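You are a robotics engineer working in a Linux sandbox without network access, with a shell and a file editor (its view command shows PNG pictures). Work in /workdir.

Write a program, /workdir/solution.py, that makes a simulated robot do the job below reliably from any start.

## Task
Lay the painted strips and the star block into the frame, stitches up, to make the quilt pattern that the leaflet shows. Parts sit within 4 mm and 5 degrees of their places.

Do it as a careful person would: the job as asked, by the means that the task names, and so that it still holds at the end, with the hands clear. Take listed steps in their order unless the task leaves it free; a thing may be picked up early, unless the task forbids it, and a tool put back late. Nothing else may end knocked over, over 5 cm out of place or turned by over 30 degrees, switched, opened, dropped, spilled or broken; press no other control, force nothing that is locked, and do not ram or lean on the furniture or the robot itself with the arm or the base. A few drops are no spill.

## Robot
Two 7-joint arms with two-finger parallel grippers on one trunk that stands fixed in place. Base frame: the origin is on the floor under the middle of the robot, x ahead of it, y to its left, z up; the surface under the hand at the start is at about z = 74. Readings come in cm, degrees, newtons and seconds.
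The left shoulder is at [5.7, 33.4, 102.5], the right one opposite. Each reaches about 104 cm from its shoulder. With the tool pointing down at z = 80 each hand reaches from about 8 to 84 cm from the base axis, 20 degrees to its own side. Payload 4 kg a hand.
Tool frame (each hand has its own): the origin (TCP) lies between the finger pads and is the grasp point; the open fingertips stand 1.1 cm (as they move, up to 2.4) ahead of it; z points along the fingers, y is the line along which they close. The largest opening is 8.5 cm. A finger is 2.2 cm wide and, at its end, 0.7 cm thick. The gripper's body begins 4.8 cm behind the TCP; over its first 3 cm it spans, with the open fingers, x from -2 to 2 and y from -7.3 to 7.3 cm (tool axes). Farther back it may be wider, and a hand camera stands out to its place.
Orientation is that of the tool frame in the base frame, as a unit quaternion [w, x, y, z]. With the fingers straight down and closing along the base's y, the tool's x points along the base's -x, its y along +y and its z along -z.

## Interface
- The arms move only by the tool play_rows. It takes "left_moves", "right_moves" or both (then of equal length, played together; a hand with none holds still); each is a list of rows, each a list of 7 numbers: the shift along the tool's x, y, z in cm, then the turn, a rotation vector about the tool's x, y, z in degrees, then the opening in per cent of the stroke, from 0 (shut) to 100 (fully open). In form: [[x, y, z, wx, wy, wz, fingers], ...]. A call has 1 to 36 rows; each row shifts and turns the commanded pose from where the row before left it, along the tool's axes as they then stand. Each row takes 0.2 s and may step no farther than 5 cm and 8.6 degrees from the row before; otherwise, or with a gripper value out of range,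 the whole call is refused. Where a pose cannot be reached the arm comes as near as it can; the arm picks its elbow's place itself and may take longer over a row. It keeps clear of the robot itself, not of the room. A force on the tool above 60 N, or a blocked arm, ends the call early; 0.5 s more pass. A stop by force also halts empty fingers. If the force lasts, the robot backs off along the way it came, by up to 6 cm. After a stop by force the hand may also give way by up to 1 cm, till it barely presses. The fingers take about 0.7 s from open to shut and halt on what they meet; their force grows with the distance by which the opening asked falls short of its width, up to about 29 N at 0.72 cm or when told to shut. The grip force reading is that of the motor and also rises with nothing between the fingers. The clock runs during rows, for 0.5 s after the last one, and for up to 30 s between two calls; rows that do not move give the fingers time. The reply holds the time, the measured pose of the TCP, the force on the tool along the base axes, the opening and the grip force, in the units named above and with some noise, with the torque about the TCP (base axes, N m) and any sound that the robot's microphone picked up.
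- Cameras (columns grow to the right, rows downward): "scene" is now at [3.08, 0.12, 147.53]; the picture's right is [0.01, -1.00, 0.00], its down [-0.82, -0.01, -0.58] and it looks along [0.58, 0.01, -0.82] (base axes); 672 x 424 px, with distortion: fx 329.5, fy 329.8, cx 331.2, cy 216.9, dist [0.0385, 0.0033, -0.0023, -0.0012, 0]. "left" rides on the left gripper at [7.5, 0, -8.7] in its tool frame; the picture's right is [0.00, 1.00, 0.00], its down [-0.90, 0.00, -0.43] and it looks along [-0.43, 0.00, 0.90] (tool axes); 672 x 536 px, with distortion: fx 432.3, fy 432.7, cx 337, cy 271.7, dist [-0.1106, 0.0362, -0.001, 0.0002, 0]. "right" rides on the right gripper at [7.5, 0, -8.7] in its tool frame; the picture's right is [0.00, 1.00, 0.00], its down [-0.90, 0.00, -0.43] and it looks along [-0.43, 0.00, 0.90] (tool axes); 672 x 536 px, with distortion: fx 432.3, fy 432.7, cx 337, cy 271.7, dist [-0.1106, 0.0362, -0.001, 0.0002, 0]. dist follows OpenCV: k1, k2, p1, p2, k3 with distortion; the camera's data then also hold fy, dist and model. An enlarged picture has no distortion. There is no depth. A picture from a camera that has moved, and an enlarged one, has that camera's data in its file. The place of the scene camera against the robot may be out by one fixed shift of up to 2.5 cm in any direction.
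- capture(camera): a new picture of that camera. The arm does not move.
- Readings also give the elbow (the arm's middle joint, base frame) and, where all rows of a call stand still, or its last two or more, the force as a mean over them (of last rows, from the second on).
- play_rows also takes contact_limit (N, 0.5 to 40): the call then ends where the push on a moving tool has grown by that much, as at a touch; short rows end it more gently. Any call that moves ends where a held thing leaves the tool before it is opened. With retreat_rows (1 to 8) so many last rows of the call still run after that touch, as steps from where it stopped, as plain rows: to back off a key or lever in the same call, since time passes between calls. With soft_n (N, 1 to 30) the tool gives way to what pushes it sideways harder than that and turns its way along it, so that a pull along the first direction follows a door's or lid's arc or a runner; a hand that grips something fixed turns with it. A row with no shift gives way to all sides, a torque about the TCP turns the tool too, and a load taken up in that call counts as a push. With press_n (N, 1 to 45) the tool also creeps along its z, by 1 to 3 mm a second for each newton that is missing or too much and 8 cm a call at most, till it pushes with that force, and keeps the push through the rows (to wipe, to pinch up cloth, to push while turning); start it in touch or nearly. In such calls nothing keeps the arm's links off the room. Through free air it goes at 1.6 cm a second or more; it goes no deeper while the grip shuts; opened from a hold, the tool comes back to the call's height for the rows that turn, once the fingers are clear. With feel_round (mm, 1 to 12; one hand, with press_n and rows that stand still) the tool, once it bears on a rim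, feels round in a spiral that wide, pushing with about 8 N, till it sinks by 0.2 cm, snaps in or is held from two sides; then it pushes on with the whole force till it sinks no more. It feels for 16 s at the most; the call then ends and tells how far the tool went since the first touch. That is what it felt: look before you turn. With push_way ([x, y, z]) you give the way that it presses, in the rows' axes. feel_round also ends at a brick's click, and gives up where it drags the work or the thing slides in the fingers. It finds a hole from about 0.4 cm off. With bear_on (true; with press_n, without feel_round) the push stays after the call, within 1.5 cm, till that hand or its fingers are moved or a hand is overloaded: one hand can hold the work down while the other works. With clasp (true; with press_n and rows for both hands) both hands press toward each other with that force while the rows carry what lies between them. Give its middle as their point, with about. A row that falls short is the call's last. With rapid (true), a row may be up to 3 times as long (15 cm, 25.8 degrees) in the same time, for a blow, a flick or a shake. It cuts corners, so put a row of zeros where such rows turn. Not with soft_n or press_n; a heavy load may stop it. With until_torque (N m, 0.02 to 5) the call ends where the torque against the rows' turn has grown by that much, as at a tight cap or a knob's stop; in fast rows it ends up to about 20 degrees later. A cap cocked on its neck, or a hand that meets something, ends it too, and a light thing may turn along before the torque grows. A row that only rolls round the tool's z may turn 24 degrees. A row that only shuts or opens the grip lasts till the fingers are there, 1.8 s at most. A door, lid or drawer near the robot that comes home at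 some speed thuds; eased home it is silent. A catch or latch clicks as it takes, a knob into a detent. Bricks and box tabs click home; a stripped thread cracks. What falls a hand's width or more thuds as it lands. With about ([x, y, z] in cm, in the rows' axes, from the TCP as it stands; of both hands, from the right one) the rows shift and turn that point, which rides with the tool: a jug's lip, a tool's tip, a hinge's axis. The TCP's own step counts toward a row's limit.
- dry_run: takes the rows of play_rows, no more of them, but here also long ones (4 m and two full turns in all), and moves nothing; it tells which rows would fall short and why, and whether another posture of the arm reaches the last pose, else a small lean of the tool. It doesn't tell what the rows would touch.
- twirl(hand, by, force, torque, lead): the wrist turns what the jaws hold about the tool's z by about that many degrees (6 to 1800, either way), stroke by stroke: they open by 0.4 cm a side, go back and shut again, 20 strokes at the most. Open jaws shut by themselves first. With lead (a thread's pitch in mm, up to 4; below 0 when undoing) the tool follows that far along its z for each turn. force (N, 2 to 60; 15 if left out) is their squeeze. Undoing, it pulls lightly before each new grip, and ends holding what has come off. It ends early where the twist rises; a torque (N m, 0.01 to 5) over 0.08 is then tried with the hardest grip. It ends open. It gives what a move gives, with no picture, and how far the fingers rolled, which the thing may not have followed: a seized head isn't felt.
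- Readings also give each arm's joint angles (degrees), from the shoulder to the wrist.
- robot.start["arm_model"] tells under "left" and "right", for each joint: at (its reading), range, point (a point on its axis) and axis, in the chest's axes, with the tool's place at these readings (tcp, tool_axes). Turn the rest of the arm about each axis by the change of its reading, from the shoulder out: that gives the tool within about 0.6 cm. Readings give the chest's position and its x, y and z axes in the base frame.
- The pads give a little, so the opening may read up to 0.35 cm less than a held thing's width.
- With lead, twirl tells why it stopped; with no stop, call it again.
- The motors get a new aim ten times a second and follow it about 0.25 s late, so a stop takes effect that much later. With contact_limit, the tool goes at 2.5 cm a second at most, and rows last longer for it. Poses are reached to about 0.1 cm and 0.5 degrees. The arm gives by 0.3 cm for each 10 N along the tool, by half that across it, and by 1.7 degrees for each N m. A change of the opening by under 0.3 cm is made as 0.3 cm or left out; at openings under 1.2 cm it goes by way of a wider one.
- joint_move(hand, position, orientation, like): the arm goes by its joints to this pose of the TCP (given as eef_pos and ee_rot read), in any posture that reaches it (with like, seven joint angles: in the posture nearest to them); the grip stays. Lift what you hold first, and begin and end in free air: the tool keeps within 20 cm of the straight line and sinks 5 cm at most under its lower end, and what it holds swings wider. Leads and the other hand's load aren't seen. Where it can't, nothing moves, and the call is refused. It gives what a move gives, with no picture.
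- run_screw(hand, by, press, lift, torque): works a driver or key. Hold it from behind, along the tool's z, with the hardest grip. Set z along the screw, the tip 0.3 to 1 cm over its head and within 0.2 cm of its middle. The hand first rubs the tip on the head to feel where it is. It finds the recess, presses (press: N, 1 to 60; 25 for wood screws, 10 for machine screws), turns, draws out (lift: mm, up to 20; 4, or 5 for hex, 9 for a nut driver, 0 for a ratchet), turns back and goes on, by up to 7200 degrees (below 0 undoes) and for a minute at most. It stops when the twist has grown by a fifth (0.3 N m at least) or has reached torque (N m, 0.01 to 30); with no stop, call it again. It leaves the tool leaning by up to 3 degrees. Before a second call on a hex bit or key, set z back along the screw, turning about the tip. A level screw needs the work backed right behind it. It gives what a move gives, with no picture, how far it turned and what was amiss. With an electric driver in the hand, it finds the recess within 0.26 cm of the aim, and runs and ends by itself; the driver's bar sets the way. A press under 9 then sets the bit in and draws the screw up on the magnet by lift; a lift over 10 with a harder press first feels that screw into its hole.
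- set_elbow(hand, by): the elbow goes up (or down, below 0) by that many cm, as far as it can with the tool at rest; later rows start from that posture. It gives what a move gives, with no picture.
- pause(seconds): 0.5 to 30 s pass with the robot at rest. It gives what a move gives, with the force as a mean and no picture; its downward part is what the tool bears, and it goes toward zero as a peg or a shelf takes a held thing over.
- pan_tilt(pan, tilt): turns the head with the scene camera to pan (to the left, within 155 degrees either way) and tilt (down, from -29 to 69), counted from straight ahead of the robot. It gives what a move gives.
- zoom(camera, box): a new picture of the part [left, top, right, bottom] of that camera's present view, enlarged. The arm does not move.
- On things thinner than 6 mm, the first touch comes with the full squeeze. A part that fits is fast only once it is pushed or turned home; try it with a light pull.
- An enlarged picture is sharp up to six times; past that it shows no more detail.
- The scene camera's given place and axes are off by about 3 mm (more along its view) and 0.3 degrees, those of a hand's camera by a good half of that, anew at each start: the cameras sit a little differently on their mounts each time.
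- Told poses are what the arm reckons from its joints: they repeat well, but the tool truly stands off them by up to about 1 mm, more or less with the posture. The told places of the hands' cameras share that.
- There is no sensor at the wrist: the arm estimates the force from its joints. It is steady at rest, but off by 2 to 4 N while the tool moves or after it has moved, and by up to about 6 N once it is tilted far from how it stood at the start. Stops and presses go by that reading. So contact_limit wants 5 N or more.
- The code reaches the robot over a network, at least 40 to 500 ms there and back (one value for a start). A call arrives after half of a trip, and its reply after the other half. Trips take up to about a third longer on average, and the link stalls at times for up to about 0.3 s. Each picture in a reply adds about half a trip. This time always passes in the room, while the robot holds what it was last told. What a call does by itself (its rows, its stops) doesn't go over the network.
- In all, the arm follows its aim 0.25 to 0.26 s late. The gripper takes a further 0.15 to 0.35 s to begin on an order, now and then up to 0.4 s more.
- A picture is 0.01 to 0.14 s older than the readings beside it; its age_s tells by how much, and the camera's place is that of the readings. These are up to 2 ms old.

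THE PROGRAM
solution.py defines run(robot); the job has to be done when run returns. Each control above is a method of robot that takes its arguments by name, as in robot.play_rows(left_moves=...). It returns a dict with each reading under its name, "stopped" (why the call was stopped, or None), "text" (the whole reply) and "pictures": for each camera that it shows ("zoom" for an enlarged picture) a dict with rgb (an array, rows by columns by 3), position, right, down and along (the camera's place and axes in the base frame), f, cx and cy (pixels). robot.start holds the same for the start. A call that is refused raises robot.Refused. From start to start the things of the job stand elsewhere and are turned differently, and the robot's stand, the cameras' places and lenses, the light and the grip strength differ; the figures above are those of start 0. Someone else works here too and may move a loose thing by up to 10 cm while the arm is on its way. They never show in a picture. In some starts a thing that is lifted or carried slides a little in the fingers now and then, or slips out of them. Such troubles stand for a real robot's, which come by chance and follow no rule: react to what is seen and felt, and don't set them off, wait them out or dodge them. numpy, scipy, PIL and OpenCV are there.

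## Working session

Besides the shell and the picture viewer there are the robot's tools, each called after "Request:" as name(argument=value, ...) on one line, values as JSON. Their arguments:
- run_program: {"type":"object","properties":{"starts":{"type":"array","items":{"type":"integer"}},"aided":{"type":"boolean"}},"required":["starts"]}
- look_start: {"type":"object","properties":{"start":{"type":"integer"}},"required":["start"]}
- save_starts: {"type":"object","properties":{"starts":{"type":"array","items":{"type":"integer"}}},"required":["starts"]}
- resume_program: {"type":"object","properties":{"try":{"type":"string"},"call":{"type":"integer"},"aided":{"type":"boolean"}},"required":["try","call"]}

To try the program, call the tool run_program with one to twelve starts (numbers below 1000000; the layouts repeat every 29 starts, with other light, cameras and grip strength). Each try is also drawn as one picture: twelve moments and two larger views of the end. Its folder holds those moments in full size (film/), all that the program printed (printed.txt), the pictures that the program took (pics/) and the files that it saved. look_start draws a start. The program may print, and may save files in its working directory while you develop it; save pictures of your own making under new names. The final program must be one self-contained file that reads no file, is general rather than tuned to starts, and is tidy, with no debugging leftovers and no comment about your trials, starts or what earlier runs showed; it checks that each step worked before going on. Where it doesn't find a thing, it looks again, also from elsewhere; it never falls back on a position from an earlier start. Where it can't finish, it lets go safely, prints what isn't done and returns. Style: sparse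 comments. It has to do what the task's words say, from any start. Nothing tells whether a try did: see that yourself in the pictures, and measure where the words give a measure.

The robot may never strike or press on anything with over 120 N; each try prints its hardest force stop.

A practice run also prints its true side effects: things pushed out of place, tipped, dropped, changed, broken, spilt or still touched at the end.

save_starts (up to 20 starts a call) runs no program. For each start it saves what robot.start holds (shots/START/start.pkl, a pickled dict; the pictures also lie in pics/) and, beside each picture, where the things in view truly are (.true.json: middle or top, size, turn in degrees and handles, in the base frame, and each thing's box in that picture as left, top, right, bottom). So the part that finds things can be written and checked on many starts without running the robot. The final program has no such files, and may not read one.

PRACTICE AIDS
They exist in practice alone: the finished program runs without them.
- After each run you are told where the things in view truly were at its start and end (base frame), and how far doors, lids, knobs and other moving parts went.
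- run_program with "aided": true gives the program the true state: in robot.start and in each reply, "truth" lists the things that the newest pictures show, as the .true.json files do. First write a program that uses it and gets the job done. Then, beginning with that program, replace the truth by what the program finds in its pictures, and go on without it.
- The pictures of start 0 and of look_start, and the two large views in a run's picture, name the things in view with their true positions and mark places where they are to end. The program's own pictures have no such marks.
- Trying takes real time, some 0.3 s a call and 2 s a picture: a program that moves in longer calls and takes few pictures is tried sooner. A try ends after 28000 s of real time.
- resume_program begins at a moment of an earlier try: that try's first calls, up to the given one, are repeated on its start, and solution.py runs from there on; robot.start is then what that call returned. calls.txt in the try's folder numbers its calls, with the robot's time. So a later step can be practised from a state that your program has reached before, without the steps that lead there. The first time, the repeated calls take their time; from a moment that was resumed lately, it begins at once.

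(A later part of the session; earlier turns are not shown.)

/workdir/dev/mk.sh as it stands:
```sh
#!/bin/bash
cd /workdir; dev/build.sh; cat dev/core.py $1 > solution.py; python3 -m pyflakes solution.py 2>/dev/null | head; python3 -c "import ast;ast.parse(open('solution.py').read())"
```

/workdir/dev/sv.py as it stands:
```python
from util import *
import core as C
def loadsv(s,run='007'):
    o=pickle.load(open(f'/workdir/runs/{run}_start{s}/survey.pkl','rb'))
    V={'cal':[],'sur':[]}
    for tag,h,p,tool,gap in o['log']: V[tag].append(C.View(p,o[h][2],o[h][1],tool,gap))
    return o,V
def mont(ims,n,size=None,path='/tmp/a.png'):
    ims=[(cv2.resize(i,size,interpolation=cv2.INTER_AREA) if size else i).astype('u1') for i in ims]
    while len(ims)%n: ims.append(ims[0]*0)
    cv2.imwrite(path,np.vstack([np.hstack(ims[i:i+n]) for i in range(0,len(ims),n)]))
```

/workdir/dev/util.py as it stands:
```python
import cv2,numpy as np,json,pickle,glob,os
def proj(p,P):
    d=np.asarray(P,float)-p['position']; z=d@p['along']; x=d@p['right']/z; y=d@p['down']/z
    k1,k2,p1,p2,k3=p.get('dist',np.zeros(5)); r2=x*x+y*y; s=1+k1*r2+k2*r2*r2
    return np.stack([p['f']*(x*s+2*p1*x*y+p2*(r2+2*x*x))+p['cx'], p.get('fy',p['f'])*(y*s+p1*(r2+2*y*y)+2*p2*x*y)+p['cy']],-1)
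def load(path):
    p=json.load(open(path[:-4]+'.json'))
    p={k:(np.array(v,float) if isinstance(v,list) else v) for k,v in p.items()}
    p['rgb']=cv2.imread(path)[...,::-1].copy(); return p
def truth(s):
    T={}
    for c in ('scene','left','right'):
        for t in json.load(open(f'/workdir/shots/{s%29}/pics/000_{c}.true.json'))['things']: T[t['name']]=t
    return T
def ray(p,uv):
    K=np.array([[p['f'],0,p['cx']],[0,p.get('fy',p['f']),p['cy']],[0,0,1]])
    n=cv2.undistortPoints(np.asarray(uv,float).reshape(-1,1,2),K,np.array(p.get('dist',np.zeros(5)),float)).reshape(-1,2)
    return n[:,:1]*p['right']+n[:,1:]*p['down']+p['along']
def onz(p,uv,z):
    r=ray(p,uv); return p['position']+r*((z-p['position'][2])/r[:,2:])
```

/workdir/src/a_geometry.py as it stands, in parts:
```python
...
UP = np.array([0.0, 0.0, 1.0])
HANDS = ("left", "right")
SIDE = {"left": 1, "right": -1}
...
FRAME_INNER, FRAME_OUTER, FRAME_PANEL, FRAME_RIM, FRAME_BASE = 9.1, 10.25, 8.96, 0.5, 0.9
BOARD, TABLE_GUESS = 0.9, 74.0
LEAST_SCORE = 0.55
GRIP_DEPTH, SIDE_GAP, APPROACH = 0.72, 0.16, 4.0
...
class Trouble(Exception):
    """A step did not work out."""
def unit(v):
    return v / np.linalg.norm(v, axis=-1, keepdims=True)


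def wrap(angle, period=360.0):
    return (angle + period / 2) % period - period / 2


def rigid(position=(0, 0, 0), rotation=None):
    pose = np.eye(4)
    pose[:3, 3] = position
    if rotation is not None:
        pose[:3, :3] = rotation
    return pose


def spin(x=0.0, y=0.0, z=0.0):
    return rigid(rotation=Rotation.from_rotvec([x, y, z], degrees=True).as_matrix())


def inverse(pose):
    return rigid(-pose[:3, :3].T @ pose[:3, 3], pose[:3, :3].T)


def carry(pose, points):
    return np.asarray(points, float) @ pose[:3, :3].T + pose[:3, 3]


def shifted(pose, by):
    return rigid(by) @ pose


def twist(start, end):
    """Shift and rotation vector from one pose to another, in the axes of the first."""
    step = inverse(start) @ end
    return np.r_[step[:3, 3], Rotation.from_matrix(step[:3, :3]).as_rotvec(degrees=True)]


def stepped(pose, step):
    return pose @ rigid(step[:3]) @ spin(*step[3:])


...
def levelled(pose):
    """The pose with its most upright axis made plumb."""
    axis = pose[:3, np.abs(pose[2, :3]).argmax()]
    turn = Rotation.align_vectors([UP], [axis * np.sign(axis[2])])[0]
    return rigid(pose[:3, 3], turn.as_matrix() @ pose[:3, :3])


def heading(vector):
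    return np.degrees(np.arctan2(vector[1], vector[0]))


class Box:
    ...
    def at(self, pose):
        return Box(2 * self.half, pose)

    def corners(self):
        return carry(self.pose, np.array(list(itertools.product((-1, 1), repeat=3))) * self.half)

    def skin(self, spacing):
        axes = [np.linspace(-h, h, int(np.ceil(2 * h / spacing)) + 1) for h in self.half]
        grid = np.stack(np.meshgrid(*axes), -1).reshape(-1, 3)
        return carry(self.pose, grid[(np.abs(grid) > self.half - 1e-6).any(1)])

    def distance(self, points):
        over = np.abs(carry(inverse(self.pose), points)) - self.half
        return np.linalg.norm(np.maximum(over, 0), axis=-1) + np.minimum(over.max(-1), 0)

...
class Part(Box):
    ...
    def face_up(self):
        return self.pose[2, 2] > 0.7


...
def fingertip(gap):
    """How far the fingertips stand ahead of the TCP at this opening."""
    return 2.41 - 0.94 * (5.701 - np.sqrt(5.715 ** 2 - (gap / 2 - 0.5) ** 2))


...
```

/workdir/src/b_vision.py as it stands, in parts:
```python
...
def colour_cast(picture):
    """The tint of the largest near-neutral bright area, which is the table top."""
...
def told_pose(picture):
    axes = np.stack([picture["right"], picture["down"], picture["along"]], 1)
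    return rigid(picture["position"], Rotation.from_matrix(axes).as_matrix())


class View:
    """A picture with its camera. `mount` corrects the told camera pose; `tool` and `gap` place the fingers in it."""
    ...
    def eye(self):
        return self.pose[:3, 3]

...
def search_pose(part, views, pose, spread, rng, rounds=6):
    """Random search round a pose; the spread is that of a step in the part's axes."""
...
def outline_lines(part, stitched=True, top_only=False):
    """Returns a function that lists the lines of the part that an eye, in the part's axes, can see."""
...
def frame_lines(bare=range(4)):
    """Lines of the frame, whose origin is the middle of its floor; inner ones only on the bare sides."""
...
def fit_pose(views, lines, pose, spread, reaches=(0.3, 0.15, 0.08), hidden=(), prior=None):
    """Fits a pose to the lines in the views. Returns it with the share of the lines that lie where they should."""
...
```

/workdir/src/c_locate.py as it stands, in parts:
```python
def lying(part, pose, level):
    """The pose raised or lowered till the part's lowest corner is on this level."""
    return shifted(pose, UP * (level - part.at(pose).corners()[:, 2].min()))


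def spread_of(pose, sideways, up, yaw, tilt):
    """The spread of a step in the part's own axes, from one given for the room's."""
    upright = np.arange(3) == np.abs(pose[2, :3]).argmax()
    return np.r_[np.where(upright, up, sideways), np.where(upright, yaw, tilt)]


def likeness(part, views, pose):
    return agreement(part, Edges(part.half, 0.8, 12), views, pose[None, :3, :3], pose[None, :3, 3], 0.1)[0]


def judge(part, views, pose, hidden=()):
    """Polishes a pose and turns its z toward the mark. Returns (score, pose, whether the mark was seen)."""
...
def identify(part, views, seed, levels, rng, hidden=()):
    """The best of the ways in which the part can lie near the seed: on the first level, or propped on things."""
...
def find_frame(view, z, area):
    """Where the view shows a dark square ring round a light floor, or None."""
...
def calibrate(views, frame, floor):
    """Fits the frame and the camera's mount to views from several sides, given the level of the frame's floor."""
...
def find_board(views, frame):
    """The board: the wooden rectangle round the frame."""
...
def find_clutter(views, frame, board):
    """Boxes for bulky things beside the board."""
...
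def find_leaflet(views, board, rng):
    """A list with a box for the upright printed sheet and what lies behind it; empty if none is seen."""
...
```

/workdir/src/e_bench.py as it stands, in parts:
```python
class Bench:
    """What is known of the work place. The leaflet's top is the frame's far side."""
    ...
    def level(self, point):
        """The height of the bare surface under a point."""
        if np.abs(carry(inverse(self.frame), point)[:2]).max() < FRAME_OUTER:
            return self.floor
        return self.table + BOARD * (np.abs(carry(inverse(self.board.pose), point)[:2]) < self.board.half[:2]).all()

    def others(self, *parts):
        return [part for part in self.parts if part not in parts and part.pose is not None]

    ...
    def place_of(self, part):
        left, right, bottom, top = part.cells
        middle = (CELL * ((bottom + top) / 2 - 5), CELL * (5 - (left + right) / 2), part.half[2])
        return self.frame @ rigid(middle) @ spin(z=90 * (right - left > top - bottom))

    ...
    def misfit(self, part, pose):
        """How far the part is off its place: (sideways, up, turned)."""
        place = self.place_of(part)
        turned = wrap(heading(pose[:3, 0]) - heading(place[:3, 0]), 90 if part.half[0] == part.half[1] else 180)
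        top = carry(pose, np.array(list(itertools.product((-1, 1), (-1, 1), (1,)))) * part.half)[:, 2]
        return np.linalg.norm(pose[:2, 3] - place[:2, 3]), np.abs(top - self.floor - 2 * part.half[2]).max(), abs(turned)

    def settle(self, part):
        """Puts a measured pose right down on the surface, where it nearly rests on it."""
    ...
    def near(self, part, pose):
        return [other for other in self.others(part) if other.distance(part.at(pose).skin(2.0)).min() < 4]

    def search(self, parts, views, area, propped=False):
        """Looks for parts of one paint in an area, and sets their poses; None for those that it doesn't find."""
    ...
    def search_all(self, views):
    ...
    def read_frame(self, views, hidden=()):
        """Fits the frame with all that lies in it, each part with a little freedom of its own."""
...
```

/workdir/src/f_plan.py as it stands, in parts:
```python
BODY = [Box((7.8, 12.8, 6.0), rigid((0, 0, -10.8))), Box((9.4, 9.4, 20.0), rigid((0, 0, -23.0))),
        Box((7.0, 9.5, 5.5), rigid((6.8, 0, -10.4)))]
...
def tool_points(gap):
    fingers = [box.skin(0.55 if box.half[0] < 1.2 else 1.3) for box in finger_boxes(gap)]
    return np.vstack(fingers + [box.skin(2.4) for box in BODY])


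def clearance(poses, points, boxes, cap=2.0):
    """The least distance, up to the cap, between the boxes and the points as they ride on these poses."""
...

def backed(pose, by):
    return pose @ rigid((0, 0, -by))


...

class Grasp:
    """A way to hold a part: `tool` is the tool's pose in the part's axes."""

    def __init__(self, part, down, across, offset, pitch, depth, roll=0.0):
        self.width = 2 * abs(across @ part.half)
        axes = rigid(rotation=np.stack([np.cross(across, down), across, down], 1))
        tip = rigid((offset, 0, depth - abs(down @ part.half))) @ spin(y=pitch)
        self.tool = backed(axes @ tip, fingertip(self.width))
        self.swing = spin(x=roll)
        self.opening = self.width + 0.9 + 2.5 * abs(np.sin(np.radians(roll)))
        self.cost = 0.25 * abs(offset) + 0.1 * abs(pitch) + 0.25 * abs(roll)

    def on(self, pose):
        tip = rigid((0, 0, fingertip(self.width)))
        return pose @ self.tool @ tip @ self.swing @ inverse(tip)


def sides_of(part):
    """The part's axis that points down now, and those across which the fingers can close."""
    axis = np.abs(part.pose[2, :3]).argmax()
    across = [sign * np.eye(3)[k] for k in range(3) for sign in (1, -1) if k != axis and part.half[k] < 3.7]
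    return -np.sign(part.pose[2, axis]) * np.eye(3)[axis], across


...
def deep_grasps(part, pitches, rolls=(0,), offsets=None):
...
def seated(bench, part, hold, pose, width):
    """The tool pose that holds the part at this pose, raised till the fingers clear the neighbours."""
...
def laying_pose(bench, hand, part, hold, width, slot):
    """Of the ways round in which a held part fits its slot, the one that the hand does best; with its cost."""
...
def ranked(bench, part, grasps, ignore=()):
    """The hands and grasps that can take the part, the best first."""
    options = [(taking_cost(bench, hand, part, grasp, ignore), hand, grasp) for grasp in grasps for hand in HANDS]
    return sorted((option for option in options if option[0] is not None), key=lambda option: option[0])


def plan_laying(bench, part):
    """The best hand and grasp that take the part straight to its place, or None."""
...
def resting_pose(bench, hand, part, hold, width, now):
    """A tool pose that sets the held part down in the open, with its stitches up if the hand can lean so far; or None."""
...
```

```bash
cd /workdir; cat > src/d_arm.py <<'E'


CAMERA = rigid((7.5, 0.0, -8.7)) @ spin(y=-25.5) @ spin(z=90)
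SHOULDER = {hand: np.array([6.0, 33.0 * SIDE[hand], 102.5]) for hand in HANDS}
WRIST_BACK, REACH, STROKE = 30.95, (26.0, 73.0), 8.5


def pointing_down(position, yaw, lean=(0.0, 0.0)):
    """A tool pose whose x (the camera's side) has this heading, then leaned by a level rotation vector."""
    return rigid(position) @ spin(*lean) @ spin(z=yaw) @ spin(x=180)


def looking(eye, target, yaw):
    """The tool pose that puts the hand camera at the eye, facing the target, with the top of its picture toward yaw."""
    along = unit(target - eye)
    right = unit(np.cross(along, spin(z=yaw)[:3, 0]))
    return rigid(eye, np.stack([right, np.cross(along, right), along], 1)) @ inverse(CAMERA)


def backed(pose, by):
    return pose @ rigid((0, 0, -by))


def lean_of(pose):
    return np.degrees(np.arccos(np.clip(-pose[2, 2], -1, 1)))


def wrist(pose):
    return backed(pose, WRIST_BACK)[:3, 3]


def stretch(hand, pose):
    return np.linalg.norm(wrist(pose) - SHOULDER[hand])


def attitude(hand, pose, near=25.0):
    """Lean, heading and wrist roll of a tool pose; the heading is unwrapped so that the roll stays in its range."""
    lean = unit(np.cross(-UP, pose[:3, 2]) + 1e-12) * lean_of(pose)
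    outward = heading(wrist(pose) - SHOULDER[hand])
    roll = near + wrap(SIDE[hand] * (outward - heading((spin(*-lean) @ pose)[:3, 0])) - near)
    return lean[:2], outward - SIDE[hand] * roll, roll


def in_reach(hand, pose, spare=0.0):
    return REACH[0] < stretch(hand, pose) < REACH[1] - spare and -135 < attitude(hand, pose)[2] < 180


def leaned_in(hand, pose, pivot):
    """The pose swung about a point, toward the shoulder or away from it, till the arm can hold it."""
    axis = unit(np.cross(UP, SHOULDER[hand] - pivot))
    for angle in sorted(range(-30, 60, 3), key=abs):
        swung = rigid(pivot) @ spin(*axis * angle) @ rigid(-pivot) @ pose
        if REACH[0] + 2 < stretch(hand, swung) < REACH[1] - 1:
            return swung
    return pose


class Arm:
    """One arm with its camera. `part` is what it holds, at the pose `hold` in the tool's axes."""

    def __init__(self, robot, hand):
        self.robot, self.hand = robot, hand
        self.opening, self.part, self.hold, self.width = 100.0, None, None, None
        self.read(robot.start)
        picture = robot.start["pictures"][hand]
        self.cast, self.mount = colour_cast(picture), np.eye(4)
        self.tool_in_camera = inverse(told_pose(picture)) @ self.pose

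    def read(self, reply):
        w, x, y, z = reply[f"{self.hand}_ee_rot"]
        self.pose = rigid(reply[f"{self.hand}_eef_pos"], Rotation.from_quat([x, y, z, w]).as_matrix())
        self.gap = reply[f"{self.hand}_finger_gap"]
        self.joints = reply[f"{self.hand}_joint angles"]

    def route(self, goals, speed=4.5):
        """Poses, one for each row, that lead through the goals and ease in and out."""
        poses, start = [], self.pose
        lean, yaw, _ = attitude(self.hand, start, self.joints[6] + 15)
        for goal in goals:
            goal_lean, goal_yaw, _ = attitude(self.hand, goal)
            turn = abs(goal_yaw - yaw) + np.linalg.norm(goal_lean - lean)
            count = int(np.ceil(1.25 * max(np.linalg.norm(goal[:3, 3] - start[:3, 3]) / speed, turn / 8.2, 0.1)))
            for t in np.arange(1, count + 1) / count:
                t -= 0.25 * np.sin(2 * np.pi * t) / (2 * np.pi)
                poses.append(pointing_down(start[:3, 3] + t * (goal[:3, 3] - start[:3, 3]), yaw + t * (goal_yaw - yaw),
                                           lean + t * (goal_lean - lean)))
            start, lean, yaw = goal, goal_lean, goal_yaw
        return poses

    def move(self, *goals, speed=4.5, rest=1, gap=None, **options):
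        """Goes through the goals; returns why the arm was stopped, if it was."""
        if gap is not None:
            self.opening = float(np.clip(100 * gap / STROKE, 0, 100))
        poses = [self.pose] + self.route(goals, speed)
        steps = [twist(a, b) for a, b in zip(poses, poses[1:])] + [np.zeros(6)] * rest
        rows = [[*map(float, step), self.opening] for step in steps]
        for first in range(0, len(rows), 36):
            reply = self.robot.play_rows(**{f"{self.hand}_moves": rows[first:first + 36]}, **options)
            self.read(reply)
            if reply["stopped"]:
                return reply["stopped"]
        return None

    def go(self, *goals, **options):
        stopped = self.move(*goals, **options)
        if stopped:
            raise Trouble(f"the {self.hand} arm {stopped}")

    def grip(self, gap):
        self.move(gap=gap, rest=3)

    def trim(self, goal, tolerance=0.04, tries=3):
        """Small moves till the measured pose is on the goal."""
        for _ in range(tries):
            error = twist(self.pose, goal)
            if np.abs(error[:2]).max() < tolerance and abs(error[2]) < 2 * tolerance and np.abs(error[3:]).max() < 0.45:
                break
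            self.go(stepped(goal, np.r_[0, 0, 0, -np.clip(error[3:], -0.12, 0.12)]), speed=1.0)

    def look(self, balance=False):
        picture = self.robot.capture(camera=self.hand)["pictures"][self.hand]
        if balance:
            self.cast = colour_cast(picture)
        self.pose = told_pose(picture) @ self.tool_in_camera
        return View(picture, self.cast, self.mount, self.pose, self.gap)
E
python3 - <<'E'
p='/workdir/src/f_plan.py'
s=open(p).read()
a=s.index('def backed('); b=s.index('class Grasp')
s=s[:a]+s[b:]
open(p,'w').write(s)
E
cat > src/g_job.py <<'E'


class Job:
    def __init__(self, robot):
        self.robot, self.bench, self.rng = robot, None, np.random.default_rng(0)
        self.arms = {hand: Arm(robot, hand) for hand in HANDS}
        self.last_seen = {}

    # Moving about

    def obstacles(self, arm):
        other = self.arms[HANDS[arm.hand == HANDS[0]]]
        return [box.at(other.pose @ box.pose) for box in BODY] + (self.bench.obstacles(arm.part) if self.bench else [])

    def outline(self, arm, gap=0.0):
        points = tool_points(round(max(arm.gap, gap), 1))
        return np.vstack([points, arm.part.at(arm.hold).skin(1.0)]) if arm.part else points

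    def travel(self, arm, goal, gap=None):
        """Goes to the goal by the lowest way that keeps clear of things."""
        points, boxes, ways = self.outline(arm, gap or 0.0), self.obstacles(arm), []
        need = min(1.0, clearance([arm.pose, goal], points, boxes) - 0.1)
        for rise, back in ((None, 0), (0, 0), (2, 0), (5, 0), (9, 0), (4, 7), (10, 14), (16, 22)):
            top = max(arm.pose[2, 3], goal[2, 3]) + (rise or 0)
            way = [shifted(end, (-back, 0, top - end[2, 3])) for end in (arm.pose, goal) if rise is not None] + [goal]
            ways.append((clearance(arm.route(way, 2.0), points, boxes, 1.0), way))
            if ways[-1][0] >= need:
                break
        arm.go(*max(ways, key=lambda option: option[0])[1], gap=gap)
        if np.linalg.norm(twist(arm.pose, goal) / (1, 1, 1, 3, 3, 3)) > 0.7:
            arm.go(goal)
        if np.linalg.norm(twist(arm.pose, goal) / (1, 1, 1, 3, 3, 3)) > 1.5:
            raise Trouble(f"the {arm.hand} arm fell short")

    def lift(self, arm):
        """Straight up, till the fingers and their load are above all parts."""
        top = max([part.corners()[:, 2].max() for part in self.bench.others(arm.part)] + [self.bench.floor + 1])
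        rise = top + 1.1 - carry(arm.pose, self.outline(arm))[:, 2].min()
        if rise > 0.1:
            arm.go(shifted(arm.pose, UP * min(rise, 1.0)), shifted(arm.pose, UP * rise), speed=1.6, rest=0)

    def park(self, arm):
        spot = np.array([36.0, 42.0 * SIDE[arm.hand], 102.0])
        if np.linalg.norm(arm.pose[:3, 3] - spot) > 3:
            self.travel(arm, pointing_down(spot, 0), STROKE)

    def use(self, hand):
        self.park(self.arms[HANDS[hand == HANDS[0]]])
        return self.arms[hand]

    # Looking

    def gaze(self, arm, target, side, distance, slant=27.0):
        """A view of the target from the given side, as far as the arm and the room allow."""
        options, boxes, heading_now = [], self.obstacles(arm), attitude(arm.hand, arm.pose)[1]
        for less, more, yaw in itertools.product((0, 8, 16, 27, 40), (0, 5), range(0, 360, 30)):
            angle = np.radians(slant - less)
            pose = looking(target + (distance + more) * (np.cos(angle) * UP + np.sin(angle) * side), target, yaw)
            if in_reach(arm.hand, pose, 1.0) and stretch(arm.hand, pose) > REACH[0] + 6:
                options.append((3 * less + 2 * more + 0.4 * lean_of(pose) + 0.15 * abs(attitude(arm.hand, pose)[1] - heading_now), pose))
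        for _, pose in sorted(options, key=lambda option: option[0]):
            if clearance([pose], tool_points(STROKE), boxes) >= 2.0:
                self.travel(arm, pose, STROKE)
                return arm.look()
        raise Trouble("no place to look from")

    def look_round(self, arm, target, side, distance, slant=27.0):
        """Views from two opposite sides, the nearer first."""
        side = unit(side * (1, 1, 0))
        side *= 1 if side @ ((arm.pose @ CAMERA)[:3, 3] - target) > 0 else -1
        return [self.gaze(arm, target, sign * side, distance, slant) for sign in (1, -1)]

    def arm_near(self, point):
        """The arm for this point: the one at work if it is well placed, else the one on that side."""
        busy = min(self.arms.values(), key=lambda arm: np.linalg.norm(arm.pose[:3, 3] - point))
        if SIDE[busy.hand] * point[1] > -8 and abs(busy.pose[1, 3]) < 38:
            return self.use(busy.hand)
        return self.use(HANDS[int(point[1] < 0)])

    def spot_frame(self):
        for pan, tilt in ((None, None), (0, 50), (30, 55), (-30, 55), (0, 35)):
            if pan is not None:
                self.robot.pan_tilt(pan=pan, tilt=tilt)
            picture = self.robot.capture(camera="scene")["pictures"]["scene"]
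            frame = find_frame(View(picture, colour_cast(picture), np.eye(4)), TABLE_GUESS + BOARD + FRAME_BASE, (20, 100, -60, 60))
            if frame is not None:
                return frame
        raise Trouble("the frame was not found")

    def measure_frame(self, arm, frame):
        """Measures the frame, and with it this hand's camera, from four sides and by a touch on its floor."""
        views, outward = [], heading(frame[:3, 3] - SHOULDER[arm.hand])
        for roll, height in ((0, 19), (-90, 9), (90, 9), (170, 19)):
            middle = frame[:3, 3]
            self.travel(arm, leaned_in(arm.hand, pointing_down(middle + UP * height, outward - SIDE[arm.hand] * roll), middle))
            views.append(arm.look())
            if len(views) == 1:
                frame = find_frame(views[0], middle[2], (middle[0] - 22, middle[0] + 22, middle[1] - 22, middle[1] + 22))
                if frame is None:
                    raise Trouble("the frame was not seen from near")
                frame, _ = fit_pose(views, frame_lines(), frame, (2, 2, 2, 0.1, 0.1, 5), (1.0, 0.6, 0.3, 0.15))
        behind = frame[:3, 3] + (26, 0, 13)
        self.travel(arm, leaned_in(arm.hand, looking(frame[:3, 3] + (-10, 13 * SIDE[arm.hand], 36), behind, 180), frame[:3, 3]))
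        views.append(arm.look())
        spot = frame[:3, 3] + unit((SHOULDER[arm.hand] - frame[:3, 3]) * (1, 1, 0)) * 5
        self.travel(arm, pointing_down(spot + UP * 10, outward - SIDE[arm.hand] * 90), 2.0)
        arm.go(shifted(arm.pose, -UP * 6))
        touched = arm.move(shifted(arm.pose, -UP * 3.2), speed=0.2, contact_limit=6)
        floor = arm.pose[2, 3] - fingertip(arm.gap)
        arm.go(shifted(arm.pose, UP * 8))
        if not touched or abs(floor - frame[2, 3]) > 1.0:
            raise Trouble("the frame's floor was not felt where it was seen")
        frame, arm.mount = calibrate(views[:4], frame, floor)
        views[4].pose = views[4].told @ arm.mount
        return frame, views

    def overview(self, arm, frame):
        """Views from above of this hand's half of the table."""
        views = []
        for ahead, aside in ((-23, 14), (-8, 14), (7, 14), (7, 38), (-8, 38), (-23, 38)):
            target = frame[:3, 3] + (ahead, aside * SIDE[arm.hand], 0)
            self.travel(arm, leaned_in(arm.hand, looking(target + UP * 37, target, 0), target), STROKE)
            views.append(arm.look(balance=not views))
        return views

    def survey(self):
        for arm in self.arms.values():
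            self.park(arm)
        frame, floors, around, above = self.spot_frame(), [], [], []
        for hand in HANDS:
            frame, views = self.measure_frame(self.use(hand), frame)
            floors.append(frame[2, 3])
            around += views[3:]
            above += self.overview(self.arms[hand], frame)
        frame = rigid((*frame[:2, 3], np.mean(floors))) @ spin(z=heading(frame[:3, 0]))
        board = find_board(above, frame)
        standing = find_leaflet(around + above, board, self.rng) + find_clutter(above, frame, board)
        self.bench = Bench(frame, board, standing, self.rng)
        self.bench.search_all(above)

    def survey_again(self):
        self.bench.search_all([view for hand in HANDS for view in self.overview(self.use(hand), self.bench.frame)])

    def search_near(self, part, views, point, radius):
        """Looks for the part round a point; a loose one of the same paint is told from it by its length."""
        area = (point[0] - radius, point[0] + radius, point[1] - radius, point[1] + radius)
        alike = [other for other in self.bench.loose() if other.paint == part.paint and (other is part or other.pose is None)]
        for propped in (False, True):
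            self.bench.search(alike, views, area, propped)
            if part.pose is not None:
                return True
        return False

    def hunt(self, part):
        """Finds a part that isn't where it was: first round there, then anywhere."""
        point = self.last_seen.pop(part, None)
        if point is not None:
            point = np.r_[point[:2], self.bench.floor]
            if self.search_near(part, self.look_round(self.arm_near(point), point, np.array([0, 1.0, 0]), 36, 14), point, 22):
                return
        self.survey_again()
        if part.pose is None:
            raise Trouble(f"the {part.name} was not found")

    def lose(self, part, point):
        self.last_seen[part], part.pose = point.copy(), None

    def inspect(self, part):
        """Measures the part from near, and sees which face bears the stitches."""
        for _ in range(3):
            if part.pose is None:
                self.hunt(part)
            pose, target = part.pose, part.pose[:3, 3]
            arm, hidden = self.arm_near(target), self.bench.near(part, pose)
            side = np.cross(UP, pose[:3, 0 if abs(pose[2, 0]) < 0.7 else 1])
            views = self.look_round(arm, target, side, 23, 27 if part.face_up() else 33)
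            score, pose, marked = judge(part, views, search_pose(part, views, pose, spread_of(pose, 0.2, 0.15, 2, 1.5), self.rng), hidden)
            if score > LEAST_SCORE and not marked:
                views += self.look_round(arm, target, np.cross(UP, side), 23, 33)
                seed = rigid(target) @ spin(z=heading(side) + 90)
                other = identify(part, views, seed, [self.bench.level(target)], self.rng, hidden)
                score, pose, marked = max(other, judge(part, views, pose, hidden), key=lambda result: result[0])
            if score > LEAST_SCORE + 0.1:
                part.pose = pose
                self.bench.settle(part)
                return
            if not self.search_near(part, views, target, 15):
                self.lose(part, target)
        raise Trouble(f"the {part.name} was not made out")

    def check_hold(self, arm):
        """Looks at how the part sits in the fingers. Returns the view."""
        view, part = arm.look(), arm.part
        if abs(arm.gap - arm.width) > 0.6:
            raise Trouble(f"the {part.name} slipped out")
        across = np.abs(arm.hold[1, :3]) > 0.7
        along = np.abs(arm.hold[0, :3]) == np.abs(arm.hold[0, :3]).max()
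        loose = np.r_[np.where(across, 0.04, np.where(along, 0.5, 0.12)), np.where(across, 2.0, 0.3)]
        lines, results = outline_lines(part, stitched=arm.hold[2, 2] < -0.5), []
        for scale in (0, 1, 2.5, 4):
            pose = arm.pose @ arm.hold
            if scale:
                pose = search_pose(part, [view], pose, loose * np.r_[np.where(across, 1, scale), np.where(across, scale, 1)], self.rng, 8)
            pose, support = fit_pose([view], lines, pose, loose, (0.25, 0.12, 0.06))
            results.append((support + likeness(part, [view], pose), pose))
            if results[-1][0] > 1.55:
                break
        arm.hold = inverse(arm.pose) @ max(results, key=lambda result: result[0])[1]
        return view

    # Handling

    def close_on(self, arm, part, grasp, pose):
        tool = grasp.on(pose)
        arm.go(backed(tool, 2.2), speed=1.5, gap=grasp.opening)
        arm.move(tool, speed=0.45, contact_limit=8)
        if twist(arm.pose, tool)[2] > 0.25:
            raise Trouble(f"the fingers met something above the {part.name}")
        arm.trim(tool, 0.08, 1)
        arm.grip(0)
        if abs(arm.gap - grasp.width) > 0.45 + 0.2 * (grasp.opening - grasp.width - 0.9):
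            arm.grip(grasp.opening)
            raise Trouble(f"the fingers missed the {part.name}")
        arm.part, arm.hold, arm.width = part, inverse(grasp.tool), grasp.width

    def pick(self, part, hand, grasp):
        arm = self.use(hand)
        self.travel(arm, backed(grasp.on(part.pose), APPROACH), grasp.opening)
        view = arm.look()
        pose, support = fit_pose([view], outline_lines(part, part.face_up()), part.pose, spread_of(part.pose, 0.15, 0.02, 1, 0.2),
                                 hidden=self.bench.near(part, part.pose))
        if support < 0.35 or likeness(part, [view], pose) < 0.4:
            raise Trouble(f"the {part.name} is not where it was")
        self.close_on(arm, part, grasp, pose)
        self.lift(arm)
        return arm

    def release(self, arm):
        part = arm.part
        part.pose = arm.pose @ arm.hold
        arm.grip(arm.width + 0.8)
        arm.part = None
        arm.go(backed(arm.pose, 2.0), speed=1.0, rest=0)

    def set_down(self, arm):
        part = arm.part
        self.check_hold(arm)
        tool = resting_pose(self.bench, arm.hand, part, arm.hold, arm.width, arm.pose)
        if tool is None:
            raise Trouble(f"no room to set the {part.name} down")
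        self.travel(arm, shifted(tool, UP * 2.5))
        arm.move(shifted(tool, UP * 0.08), speed=0.4, contact_limit=7)
        self.release(arm)
        self.bench.settle(part)
        self.lift(arm)

    def set_aside(self, part, depth=0):
        """Moves the part into the open, or else what keeps the fingers from it."""
        grasps = list(deep_grasps(part, range(-40, 41, 10), (0, -9, 9, -18, 18, -26, 26)))
        options = ranked(self.bench, part, [grasp for grasp in grasps if grasp.cost < 3]) or ranked(self.bench, part, grasps)
        if options:
            self.set_down(self.pick(part, *options[0][1:]))
            return
        for other in sorted(self.bench.near(part, part.pose), key=lambda other: other in self.bench.laid) * (depth < 2):
            if ranked(self.bench, part, grasps[::3], [other]):
                if other in self.bench.laid:
                    self.bench.laid.remove(other)
                self.inspect(other)
                self.set_aside(other, depth + 1)
                return
        raise Trouble(f"the {part.name} can't be gripped")

    def tip_up(self, part):
        """Stands a short part up by leaning the hand one way to take it and the other way to set it down."""
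        grasps = [grasp for grasp in deep_grasps(part, (-45, -40, -35, 35, 40, 45), offsets=(-0.5, 0, 0.5)) if grasp.tool[2, 2] < -0.5]
        for _, hand, grasp in ranked(self.bench, part, grasps):
            if resting_pose(self.bench, hand, part, inverse(grasp.tool), grasp.width, grasp.on(part.pose)) is not None:
                self.set_down(self.pick(part, hand, grasp))
                return True
        return False

    def hand_over(self, part):
        """Rolls the part a quarter turn by passing it from one leaning hand to the other."""
        down, _ = sides_of(part)
        apart = np.clip(part.half[0] - 1.2, 1.5, max(2.2, part.half[0] - 6))
        grasps = deep_grasps(part, (0, -10, 10), offsets=[apart + more for more in (0, 1.2, 2.4) if apart + more < part.half[0]])
        options = ranked(self.bench, part, [grasp for grasp in grasps if abs(grasp.tool[0, 0]) > 0.7])
        if not options:
            return False
        giver = self.pick(part, *options[0][1:])
        taker, side = self.arms[HANDS[giver.hand == HANDS[0]]], SIDE[giver.hand]
        face = UP if down[2] == 0 else np.eye(3)[1]
        turn = Rotation.align_vectors([(0, -side, -1), (0, -side, 1)], [down, face])[0].as_matrix()
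        meeting = rigid((max(self.bench.board.corners()[:, 0].min() - 9, 38), 0, self.bench.table + 9), turn)
        self.travel(giver, meeting @ inverse(giver.hold))
        self.check_hold(giver)
        grasp = min((Grasp(part, -face, sign * down, apart, 0, 1.0) for sign in (1, -1)), key=lambda g: g.tool[:3, 0] @ giver.hold[0, :3])
        part.pose = giver.pose @ giver.hold
        self.travel(taker, backed(grasp.on(part.pose), 12), grasp.opening + 0.5)
        taker.go(backed(grasp.on(part.pose), APPROACH), speed=2.5)
        self.close_on(taker, part, grasp, part.pose)
        giver.grip(giver.width + 1.2)
        giver.part = None
        giver.go(backed(giver.pose, 3), backed(giver.pose, 12), speed=2.5, rest=0)
        self.park(giver)
        self.set_down(taker)
        return True

    def aim(self, arm):
        """The tool pose with the part on its slot, the lowest that the fingers may go, the entry's height and the closing shift."""
        bench, part = self.bench, arm.part
        slot, push = bench.slot(part)
        _, pose = laying_pose(bench, arm.hand, part, arm.hold, arm.width, slot)
        if pose is None or arm.hold[2, 2] > -0.7:
            raise Trouble(f"the {part.name} sits badly in the fingers")
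        walls = [box for box in bench.rim() + bench.laid if box.distance(part.at(pose).skin(0.8)).min() < 0.8]
        entry = max(box.corners()[:, 2].max() for box in walls) - bench.floor
        return pose @ inverse(arm.hold), seated(bench, part, arm.hold, pose, arm.width)[0], entry, push

    def insert(self, arm):
        bench, part, bias = self.bench, arm.part, np.zeros(3)
        tool, _, entry, _ = self.aim(arm)
        self.travel(arm, shifted(tool, UP * max(entry + 1.0, min(arm.pose[2, 3] - tool[2, 3], 4))))
        for attempt in range(5):
            arm.go(shifted(tool, UP * (entry + 0.9)), speed=1.5)
            view = self.check_hold(arm)
            bench.read_frame([view], [part.at(arm.pose @ arm.hold)])
            tool, seat, entry, push = self.aim(arm)
            arm.go(shifted(tool, bias + UP * (entry + 0.25)), speed=0.8)
            arm.trim(shifted(tool, bias + UP * (entry + 0.25)))
            arm.move(shifted(seat, bias), speed=0.25, contact_limit=7)
            self.check_hold(arm)
            pose = arm.pose @ arm.hold
            ends = carry(pose, np.outer((-1, 1), part.half * (1, 0, 0)) - part.half * UP)
            if ends[:, 2].max() - bench.floor < min(seat[2, 3] - tool[2, 3] + 0.3, entry):
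                arm.go(shifted(seat, push), speed=0.15)
                self.release(arm)
                self.lift(arm)
                return
            way = unit((ends[0] - ends[1]) * (1, 1, 0))
            tilted = ends[1, 2] - ends[0, 2]
            bias = bias + way * 0.07 * np.sign(tilted) if abs(tilted) > 0.2 else way * 0.08 * (-1) ** attempt - push * 0.6
            arm.go(shifted(arm.pose, UP * (entry + 0.9 + tool[2, 3] - arm.pose[2, 3])), speed=0.8)
        raise Trouble(f"the {part.name} does not go in")

    def verify(self, part):
        bench, place = self.bench, self.bench.place_of(part)
        middle = (place[:3, 3] + bench.frame[:3, 3]) / 2
        views = self.look_round(self.arm_near(middle), middle, place[:3, 1], 25, 20)
        bench.read_frame(views, [part])
        start = lying(part, levelled(part.pose), bench.floor)
        pose, support = fit_pose(views, outline_lines(part), start, (0.3, 0.3, 0.2, 1, 2, 2), hidden=bench.near(part, start) + bench.rim())
        aside, up, turned = bench.misfit(part, pose)
        if support < 0.45 or aside > 0.33 or up > 0.25 or turned > 3:
            raise Trouble(f"the {part.name} is not in its place")
        part.pose = lying(part, levelled(pose), bench.floor)
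        bench.laid.append(part)
        bench.read_frame(views)

    def advance(self, part):
        """One step toward having the part in its place."""
        self.inspect(part)
        if part.face_up():
            plan = plan_laying(self.bench, part)
            if plan:
                self.insert(self.pick(part, *plan))
                self.verify(part)
                return
        elif self.tip_up(part) or (abs(part.pose[2, 0]) < 0.7 and self.hand_over(part)):
            return
        self.set_aside(part)

    def recover(self):
        """Puts down what the hands still hold and lifts them clear."""
        for arm in self.arms.values():
            if arm.part:
                arm.grip(0)
                if arm.gap < arm.width - 0.6:
                    self.lose(arm.part, arm.pose[:3, 3])
                    arm.part = None
            self.lift(arm)
            if arm.part:
                self.set_down(arm)

    def work(self):
        self.survey()
        failures = 0
        while self.bench.loose() and failures < 8:
            part = self.bench.loose()[0]
            try:
                self.advance(part)
            except Trouble as trouble:
                print(trouble)
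                self.recover()
            failures = 0 if part in self.bench.laid else failures + 1
        for arm in self.arms.values():
            self.park(arm)


def run(robot):
    Job(robot).work()
E
cat > dev/x_log.py <<'E'


# ---- development harness ----
import time, traceback, pickle, io, sys
LOG=open('log.txt','w',buffering=1); T0=time.time(); STATE={'n':0,'view':None,'t':0}
def log(*a): print('%4d %5.0f'%(STATE['n'],STATE['t']),*a,file=LOG)
_print=print
def fmt(x):
    if isinstance(x,np.ndarray): return (str(np.r_[x[:3,3],Rotation.from_matrix(x[:3,:3]).as_euler('xyz',degrees=True)].round(2)) if x.shape==(4,4) else str(x.round(2)))
    if isinstance(x,Part): return x.name
    if isinstance(x,Arm): return x.hand
    if isinstance(x,Grasp): return 'G'+fmt(x.tool)
    if isinstance(x,View): return 'V%d'%x.n
    if isinstance(x,(float,np.floating)): return '%.2f'%x
    if isinstance(x,(list,tuple)): return '('+', '.join(fmt(y) for y in x[:6])+')'
    return str(x)[:60]
np.set_printoptions(suppress=True,linewidth=200)
class Spy:
    def __init__(s,r): s.r=r; s.start=r.start; s.Refused=r.Refused
    def __getattr__(s,k):
        def f(**kw):
            rep=getattr(s.r,k)(**kw); STATE['n']+=1; STATE['t']=rep.get('time_s',STATE['t']); STATE['rep']=rep
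            if rep.get('stopped'): log('   STOP',rep['stopped'][:110],rep.get('left_wrist_force'),rep.get('right_wrist_force'))
            if k=='play_rows':
                for line in rep['text'].split('\n'):
                    if 'sound' in line or 'heard' in line: log('   SOUND',line[:150])
            return rep
        return f
_look=Arm.look
def look(self,*a,**k):
    v=_look(self,*a,**k); v.n=STATE['n']; STATE['view']=v
    pickle.dump((self.hand,self.cast,self.mount,self.pose,self.gap),open('v%04d.pkl'%v.n,'wb')) if 0 else VIEWS.__setitem__(v.n,(self.hand,self.cast,self.mount,self.pose,self.gap))
    return v
VIEWS={}; SNAPS=[]; Arm.look=look
def snap(job,tag,views):
    b=job.bench; held={a.part.name:a.pose@a.hold for a in job.arms.values() if a.part}
    SNAPS.append(dict(tag=tag,n=STATE['n'],views=[v.n for v in views],frame=b.frame,parts={p.name:held.get(p.name,p.pose) for p in b.parts},laid=[p.name for p in b.laid],held=list(held)))
def spy(owner,name,after=None,enter=False):
    old=getattr(owner,name) if owner else globals()[name]
    def f(*a,**k):
        args=a[1:] if owner else a
        if enter: log(name,*map(fmt,args))
        r=old(*a,**k)
        if after: after(r,*a,**k)
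        return r
    setattr(owner,name,f) if owner else globals().__setitem__(name,f)
for n in ('advance','hunt','survey_again','set_down','set_aside','hand_over','pick','recover'): spy(Job,n,enter=True)
spy(Job,'measure_frame',lambda r,j,arm,f:log('frame',arm.hand,fmt(r[0]),twist(np.eye(4),arm.mount).round(2)))
def after_survey(r,j):
    log('standing',[(b.pose[:3,3].round().tolist(),b.half.round().tolist()) for b in j.bench.standing],'missing',[p.name for p in j.bench.parts if p.pose is None]); STATE['fix']=(j.bench.board.pose,j.bench.board.half,[(b.pose,b.half) for b in j.bench.standing])
spy(Job,'survey',after_survey)
spy(Job,'inspect',lambda r,j,p:(log('  inspected',fmt(p.pose),STATE.get('judge')),snap(j,'inspect',STATE['round'])))
spy(Job,'look_round',lambda r,*a:STATE.__setitem__('round',r))
spy(None,'judge',lambda r,*a:STATE.__setitem__('judge',(round(r[0],2),bool(r[2]))))
spy(None,'likeness',lambda r,*a:STATE.__setitem__('like',round(r,2)))
spy(None,'fit_pose',lambda r,*a,**k:STATE.__setitem__('fit',(round(r[1],2),twist(a[2],r[0]).round(2))))
spy(Job,'close_on',lambda r,j,arm,p,g,pose:log('  closed gap',arm.gap,'err',twist(g.on(pose),arm.pose).round(2),'fit',*STATE['fit'],'like',STATE['like']))
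def after_hold(r,j,arm):
    log('  hold',fmt(arm.hold),'fit',STATE['fit'][0],STATE['like'],'gap',arm.gap,'F',STATE['force']); snap(j,'hold',[r])
spy(Job,'check_hold',after_hold)
_read=Arm.read
def read(self,rep): _read(self,rep); STATE['force']=rep[self.hand+'_wrist_force']
Arm.read=read
def after_aim(r,j,arm):
    b=j.bench; slot,push=b.slot(arm.part); log('  aim slot',twist(b.place_of(arm.part),slot)[:2].round(2),'push',push[:2].round(2),'rise %.2f entry %.1f'%(r[1][2,3]-r[0][2,3],r[2]),'frame',fmt(b.frame)[1:14],round(heading(b.frame[:3,0]),2))
spy(Job,'aim',after_aim)
spy(Bench,'read_frame',lambda r,b,views,*a:snap(STATE['job'],'frame',views))
_rel=Job.release
def release(self,arm):
    p=arm.pose@arm.hold; log('  release',(inverse(self.bench.place_of(arm.part))@p)[:3,3].round(2),'F',STATE['force']); _rel(self,arm)
Job.release=release
spy(Bench,'misfit',lambda r,b,p,pose:log('  misfit',p.name,fmt(r),(inverse(b.place_of(p))@pose)[:3,3].round(2),'fit',STATE['fit'][0]))
_run=run
_init=Job.__init__
def init(self,robot): _init(self,robot); STATE['job']=self
Job.__init__=init
def print(*a,**k):
    if 'file' in k: _print(*a,**k)
    else: log('!!',*a); STATE.setdefault('said',[]).append(' '.join(map(str,a))[:60])
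def run(robot):
    try: _run(Spy(robot))
    except Exception: log(traceback.format_exc()); _print(traceback.format_exc()[-500:])
    b=STATE['job'].bench
    _print('laid',len(b.laid) if b else None,'real %.0f'%(time.time()-T0),STATE.get('said',[])[:6])
    pickle.dump((VIEWS,SNAPS,STATE.get('fix')),open('dbg.pkl','wb'))
E
dev/mk.sh dev/x_log.py; cd dev; cat > t_plan.py <<'E'
from sv import *
import time
for s in (0,1,7,18,24,21,12,5):
    o,V=loadsv(s); fr=o['right'][0]; rng=np.random.default_rng(0); fr=C.levelled(fr)
    b=C.find_board(V['sur'],fr); st=C.find_leaflet(V['sur']+V['cal'],b,rng)+C.find_clutter(V['sur'],fr,b)
    B=C.Bench(fr,b,st,rng); B.search_all(V['sur']); t0=time.time(); out=[]
    pickle.dump((fr,b.pose,b.half,[(x.pose,x.half) for x in st],[p.pose for p in B.parts]),open(f'/tmp/bench{s}.pkl','wb'))
    for p in B.parts:
        if p.pose is None: out.append('?')
        elif not p.face_up(): out.append('side')
        else:
            pl=C.plan_laying(B,p); out.append('-' if pl is None else '%s%.0f'%(pl[0][0],C.lean_of(pl[1].tool)))
        p.pose=B.place_of(p); B.laid.append(p)
    print(s,b.half.round(1),[(x.pose[:2,3].round().tolist(),x.half[:2].round().tolist()) for x in st[1:]],' '.join(out),'%.0fs'%(time.time()-t0))
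E
python3 t_plan.py
```

```text
0 [16.4 40.8  0.4] [([58.0, 57.0], [9.0, 10.0])] l0 r0 l0 side r0 r0 l0 r0 r0 l0 r0 r0 l0 l0 r10 r0 r0 2s
1 [16.4 40.9  0.4] [([58.0, 62.0], [9.0, 10.0])] l0 r0 l0 l0 r0 r0 l0 r0 r0 l0 r0 side l0 l0 l0 side r0 2s
7 [16.3 40.9  0.4] [([58.0, 52.0], [9.0, 10.0])] l0 r0 l5 l0 r0 r0 l15 r0 r0 l0 r0 r0 side l0 r0 r0 r0 2s
18 [16.4 40.8  0.4] [([68.0, 57.0], [10.0, 10.0])] l0 r10 l20 l5 r0 r5 l15 r0 r0 l0 r10 r0 l0 l5 - r0 r15 2s
24 [16.4 40.8  0.4] [([63.0, 52.0], [9.0, 10.0])] r0 - - l5 r0 r0 l0 r0 r0 r10 r0 r0 l0 l0 r5 side r10 1s
21 [16.3 40.8  0.4] [([58.0, 52.0], [9.0, 10.0])] l0 r0 l5 l0 side r0 l0 r0 r0 l0 r0 r0 l0 l15 r0 r0 r5 2s
12 [16.4 40.8  0.4] [([63.0, 57.0], [9.0, 10.0])] l0 r5 - l5 r0 r0 - side r0 - r0 r0 r0 l0 r0 l0 r20 1s
5 [16.5 40.9  0.4] [([63.0, 57.0], [10.0, 10.0])] l0 r5 l5 l0 r0 r5 l0 r0 r0 l0 r0 r0 l0 - r15 l0 r0 2s
```

Request:
run_program(starts=[0])

```text
start 0: the program ran to its end; ended at 570 s after 358 calls; force stops 0; side effects: none; picture: runs/008_start0/film.png
truly, at the start (base frame, cm): short white strip middle [35.7, 15.6, 75.7], turned -58.0 degrees; long white strip middle [74.2, 0.5, 76.6], turned 33.0 degrees; short brown strip middle [77.4, 25.2, 76.6], turned 8.0 degrees; short orange strip middle [55.8, -16.5, 76.2], turned 124.0 degrees; long brown strip middle [56.4, 23.6, 76.6], turned -82.0 degrees; long orange strip middle [77.6, -30.8, 76.2], turned 171.0 degrees; short teal strip middle [74.5, 15.0, 76.2], turned 34.0 degrees; short cream strip middle [44.3, -35.8, 75.7], turned 160.0 degrees; long teal strip middle [55.2, -34.2, 76.2], turned -90.0 degrees; long cream strip middle [60.8, 32.5, 75.9], turned -90.0 degrees; short green strip middle [66.4,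 -33.3, 75.9], turned -90.0 degrees; short yellow strip middle [44.0, 18.0, 74.9], turned -88.0 degrees; long green strip middle [36.9, -21.0, 75.0], turned -52.0 degrees; long yellow strip middle [67.5, 33.9, 75.5], turned -117.0 degrees; short blue strip middle [60.3, -36.2, 75.5], turned 98.0 degrees; long blue strip middle [40.2, 32.7, 74.6], turned 87.0 degrees
truly, at the end (base frame, cm): short white strip middle [35.7, 15.6, 75.7], turned -58.0 degrees; long white strip middle [75.5, -1.6, 75.8], turned 33.0 degrees; short brown strip middle [77.4, 25.2, 76.6], turned 8.0 degrees; short orange strip middle [55.8, -16.5, 76.2], turned 124.0 degrees; long brown strip middle [56.4, 23.6, 76.6], turned -83.0 degrees; long orange strip middle [77.6, -30.8, 76.2], turned 171.0 degrees; short teal strip middle [74.5, 15.0, 76.2], turned 34.0 degrees; short cream strip middle [44.3, -35.8, 75.7], turned 160.0 degrees; long teal strip middle [55.2, -34.2, 76.2], turned -90.0 degrees; long cream strip middle [60.8, 32.5, 75.9], turned -90.0 degrees; short green strip middle [66.4, -33.3, 75.9], turned -90.0 degrees; short yellow strip middle [44.0, 18.0, 74.9], turned -88.0 degrees; long green strip middle [36.9, -21.0, 75.0], turned -52.0 degrees; long yellow strip middle [69.3, -1.2, 76.0], turned 90.0 degrees; short blue strip middle [59.0, 7.9, 76.4], turned 0.0 degrees; long blue strip middle [49.8, -0.2, 76.4], turned -90.0 degrees
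laid 2 real 697 ['the long yellow strip does not go in', 'the right arm stopped in row 24 (right hand): the held thing', 'the long yellow strip does not go in', 'the long yellow strip does not go in', 'the long yellow strip is not in its place', "the long yellow strip can't be gripped"]
```

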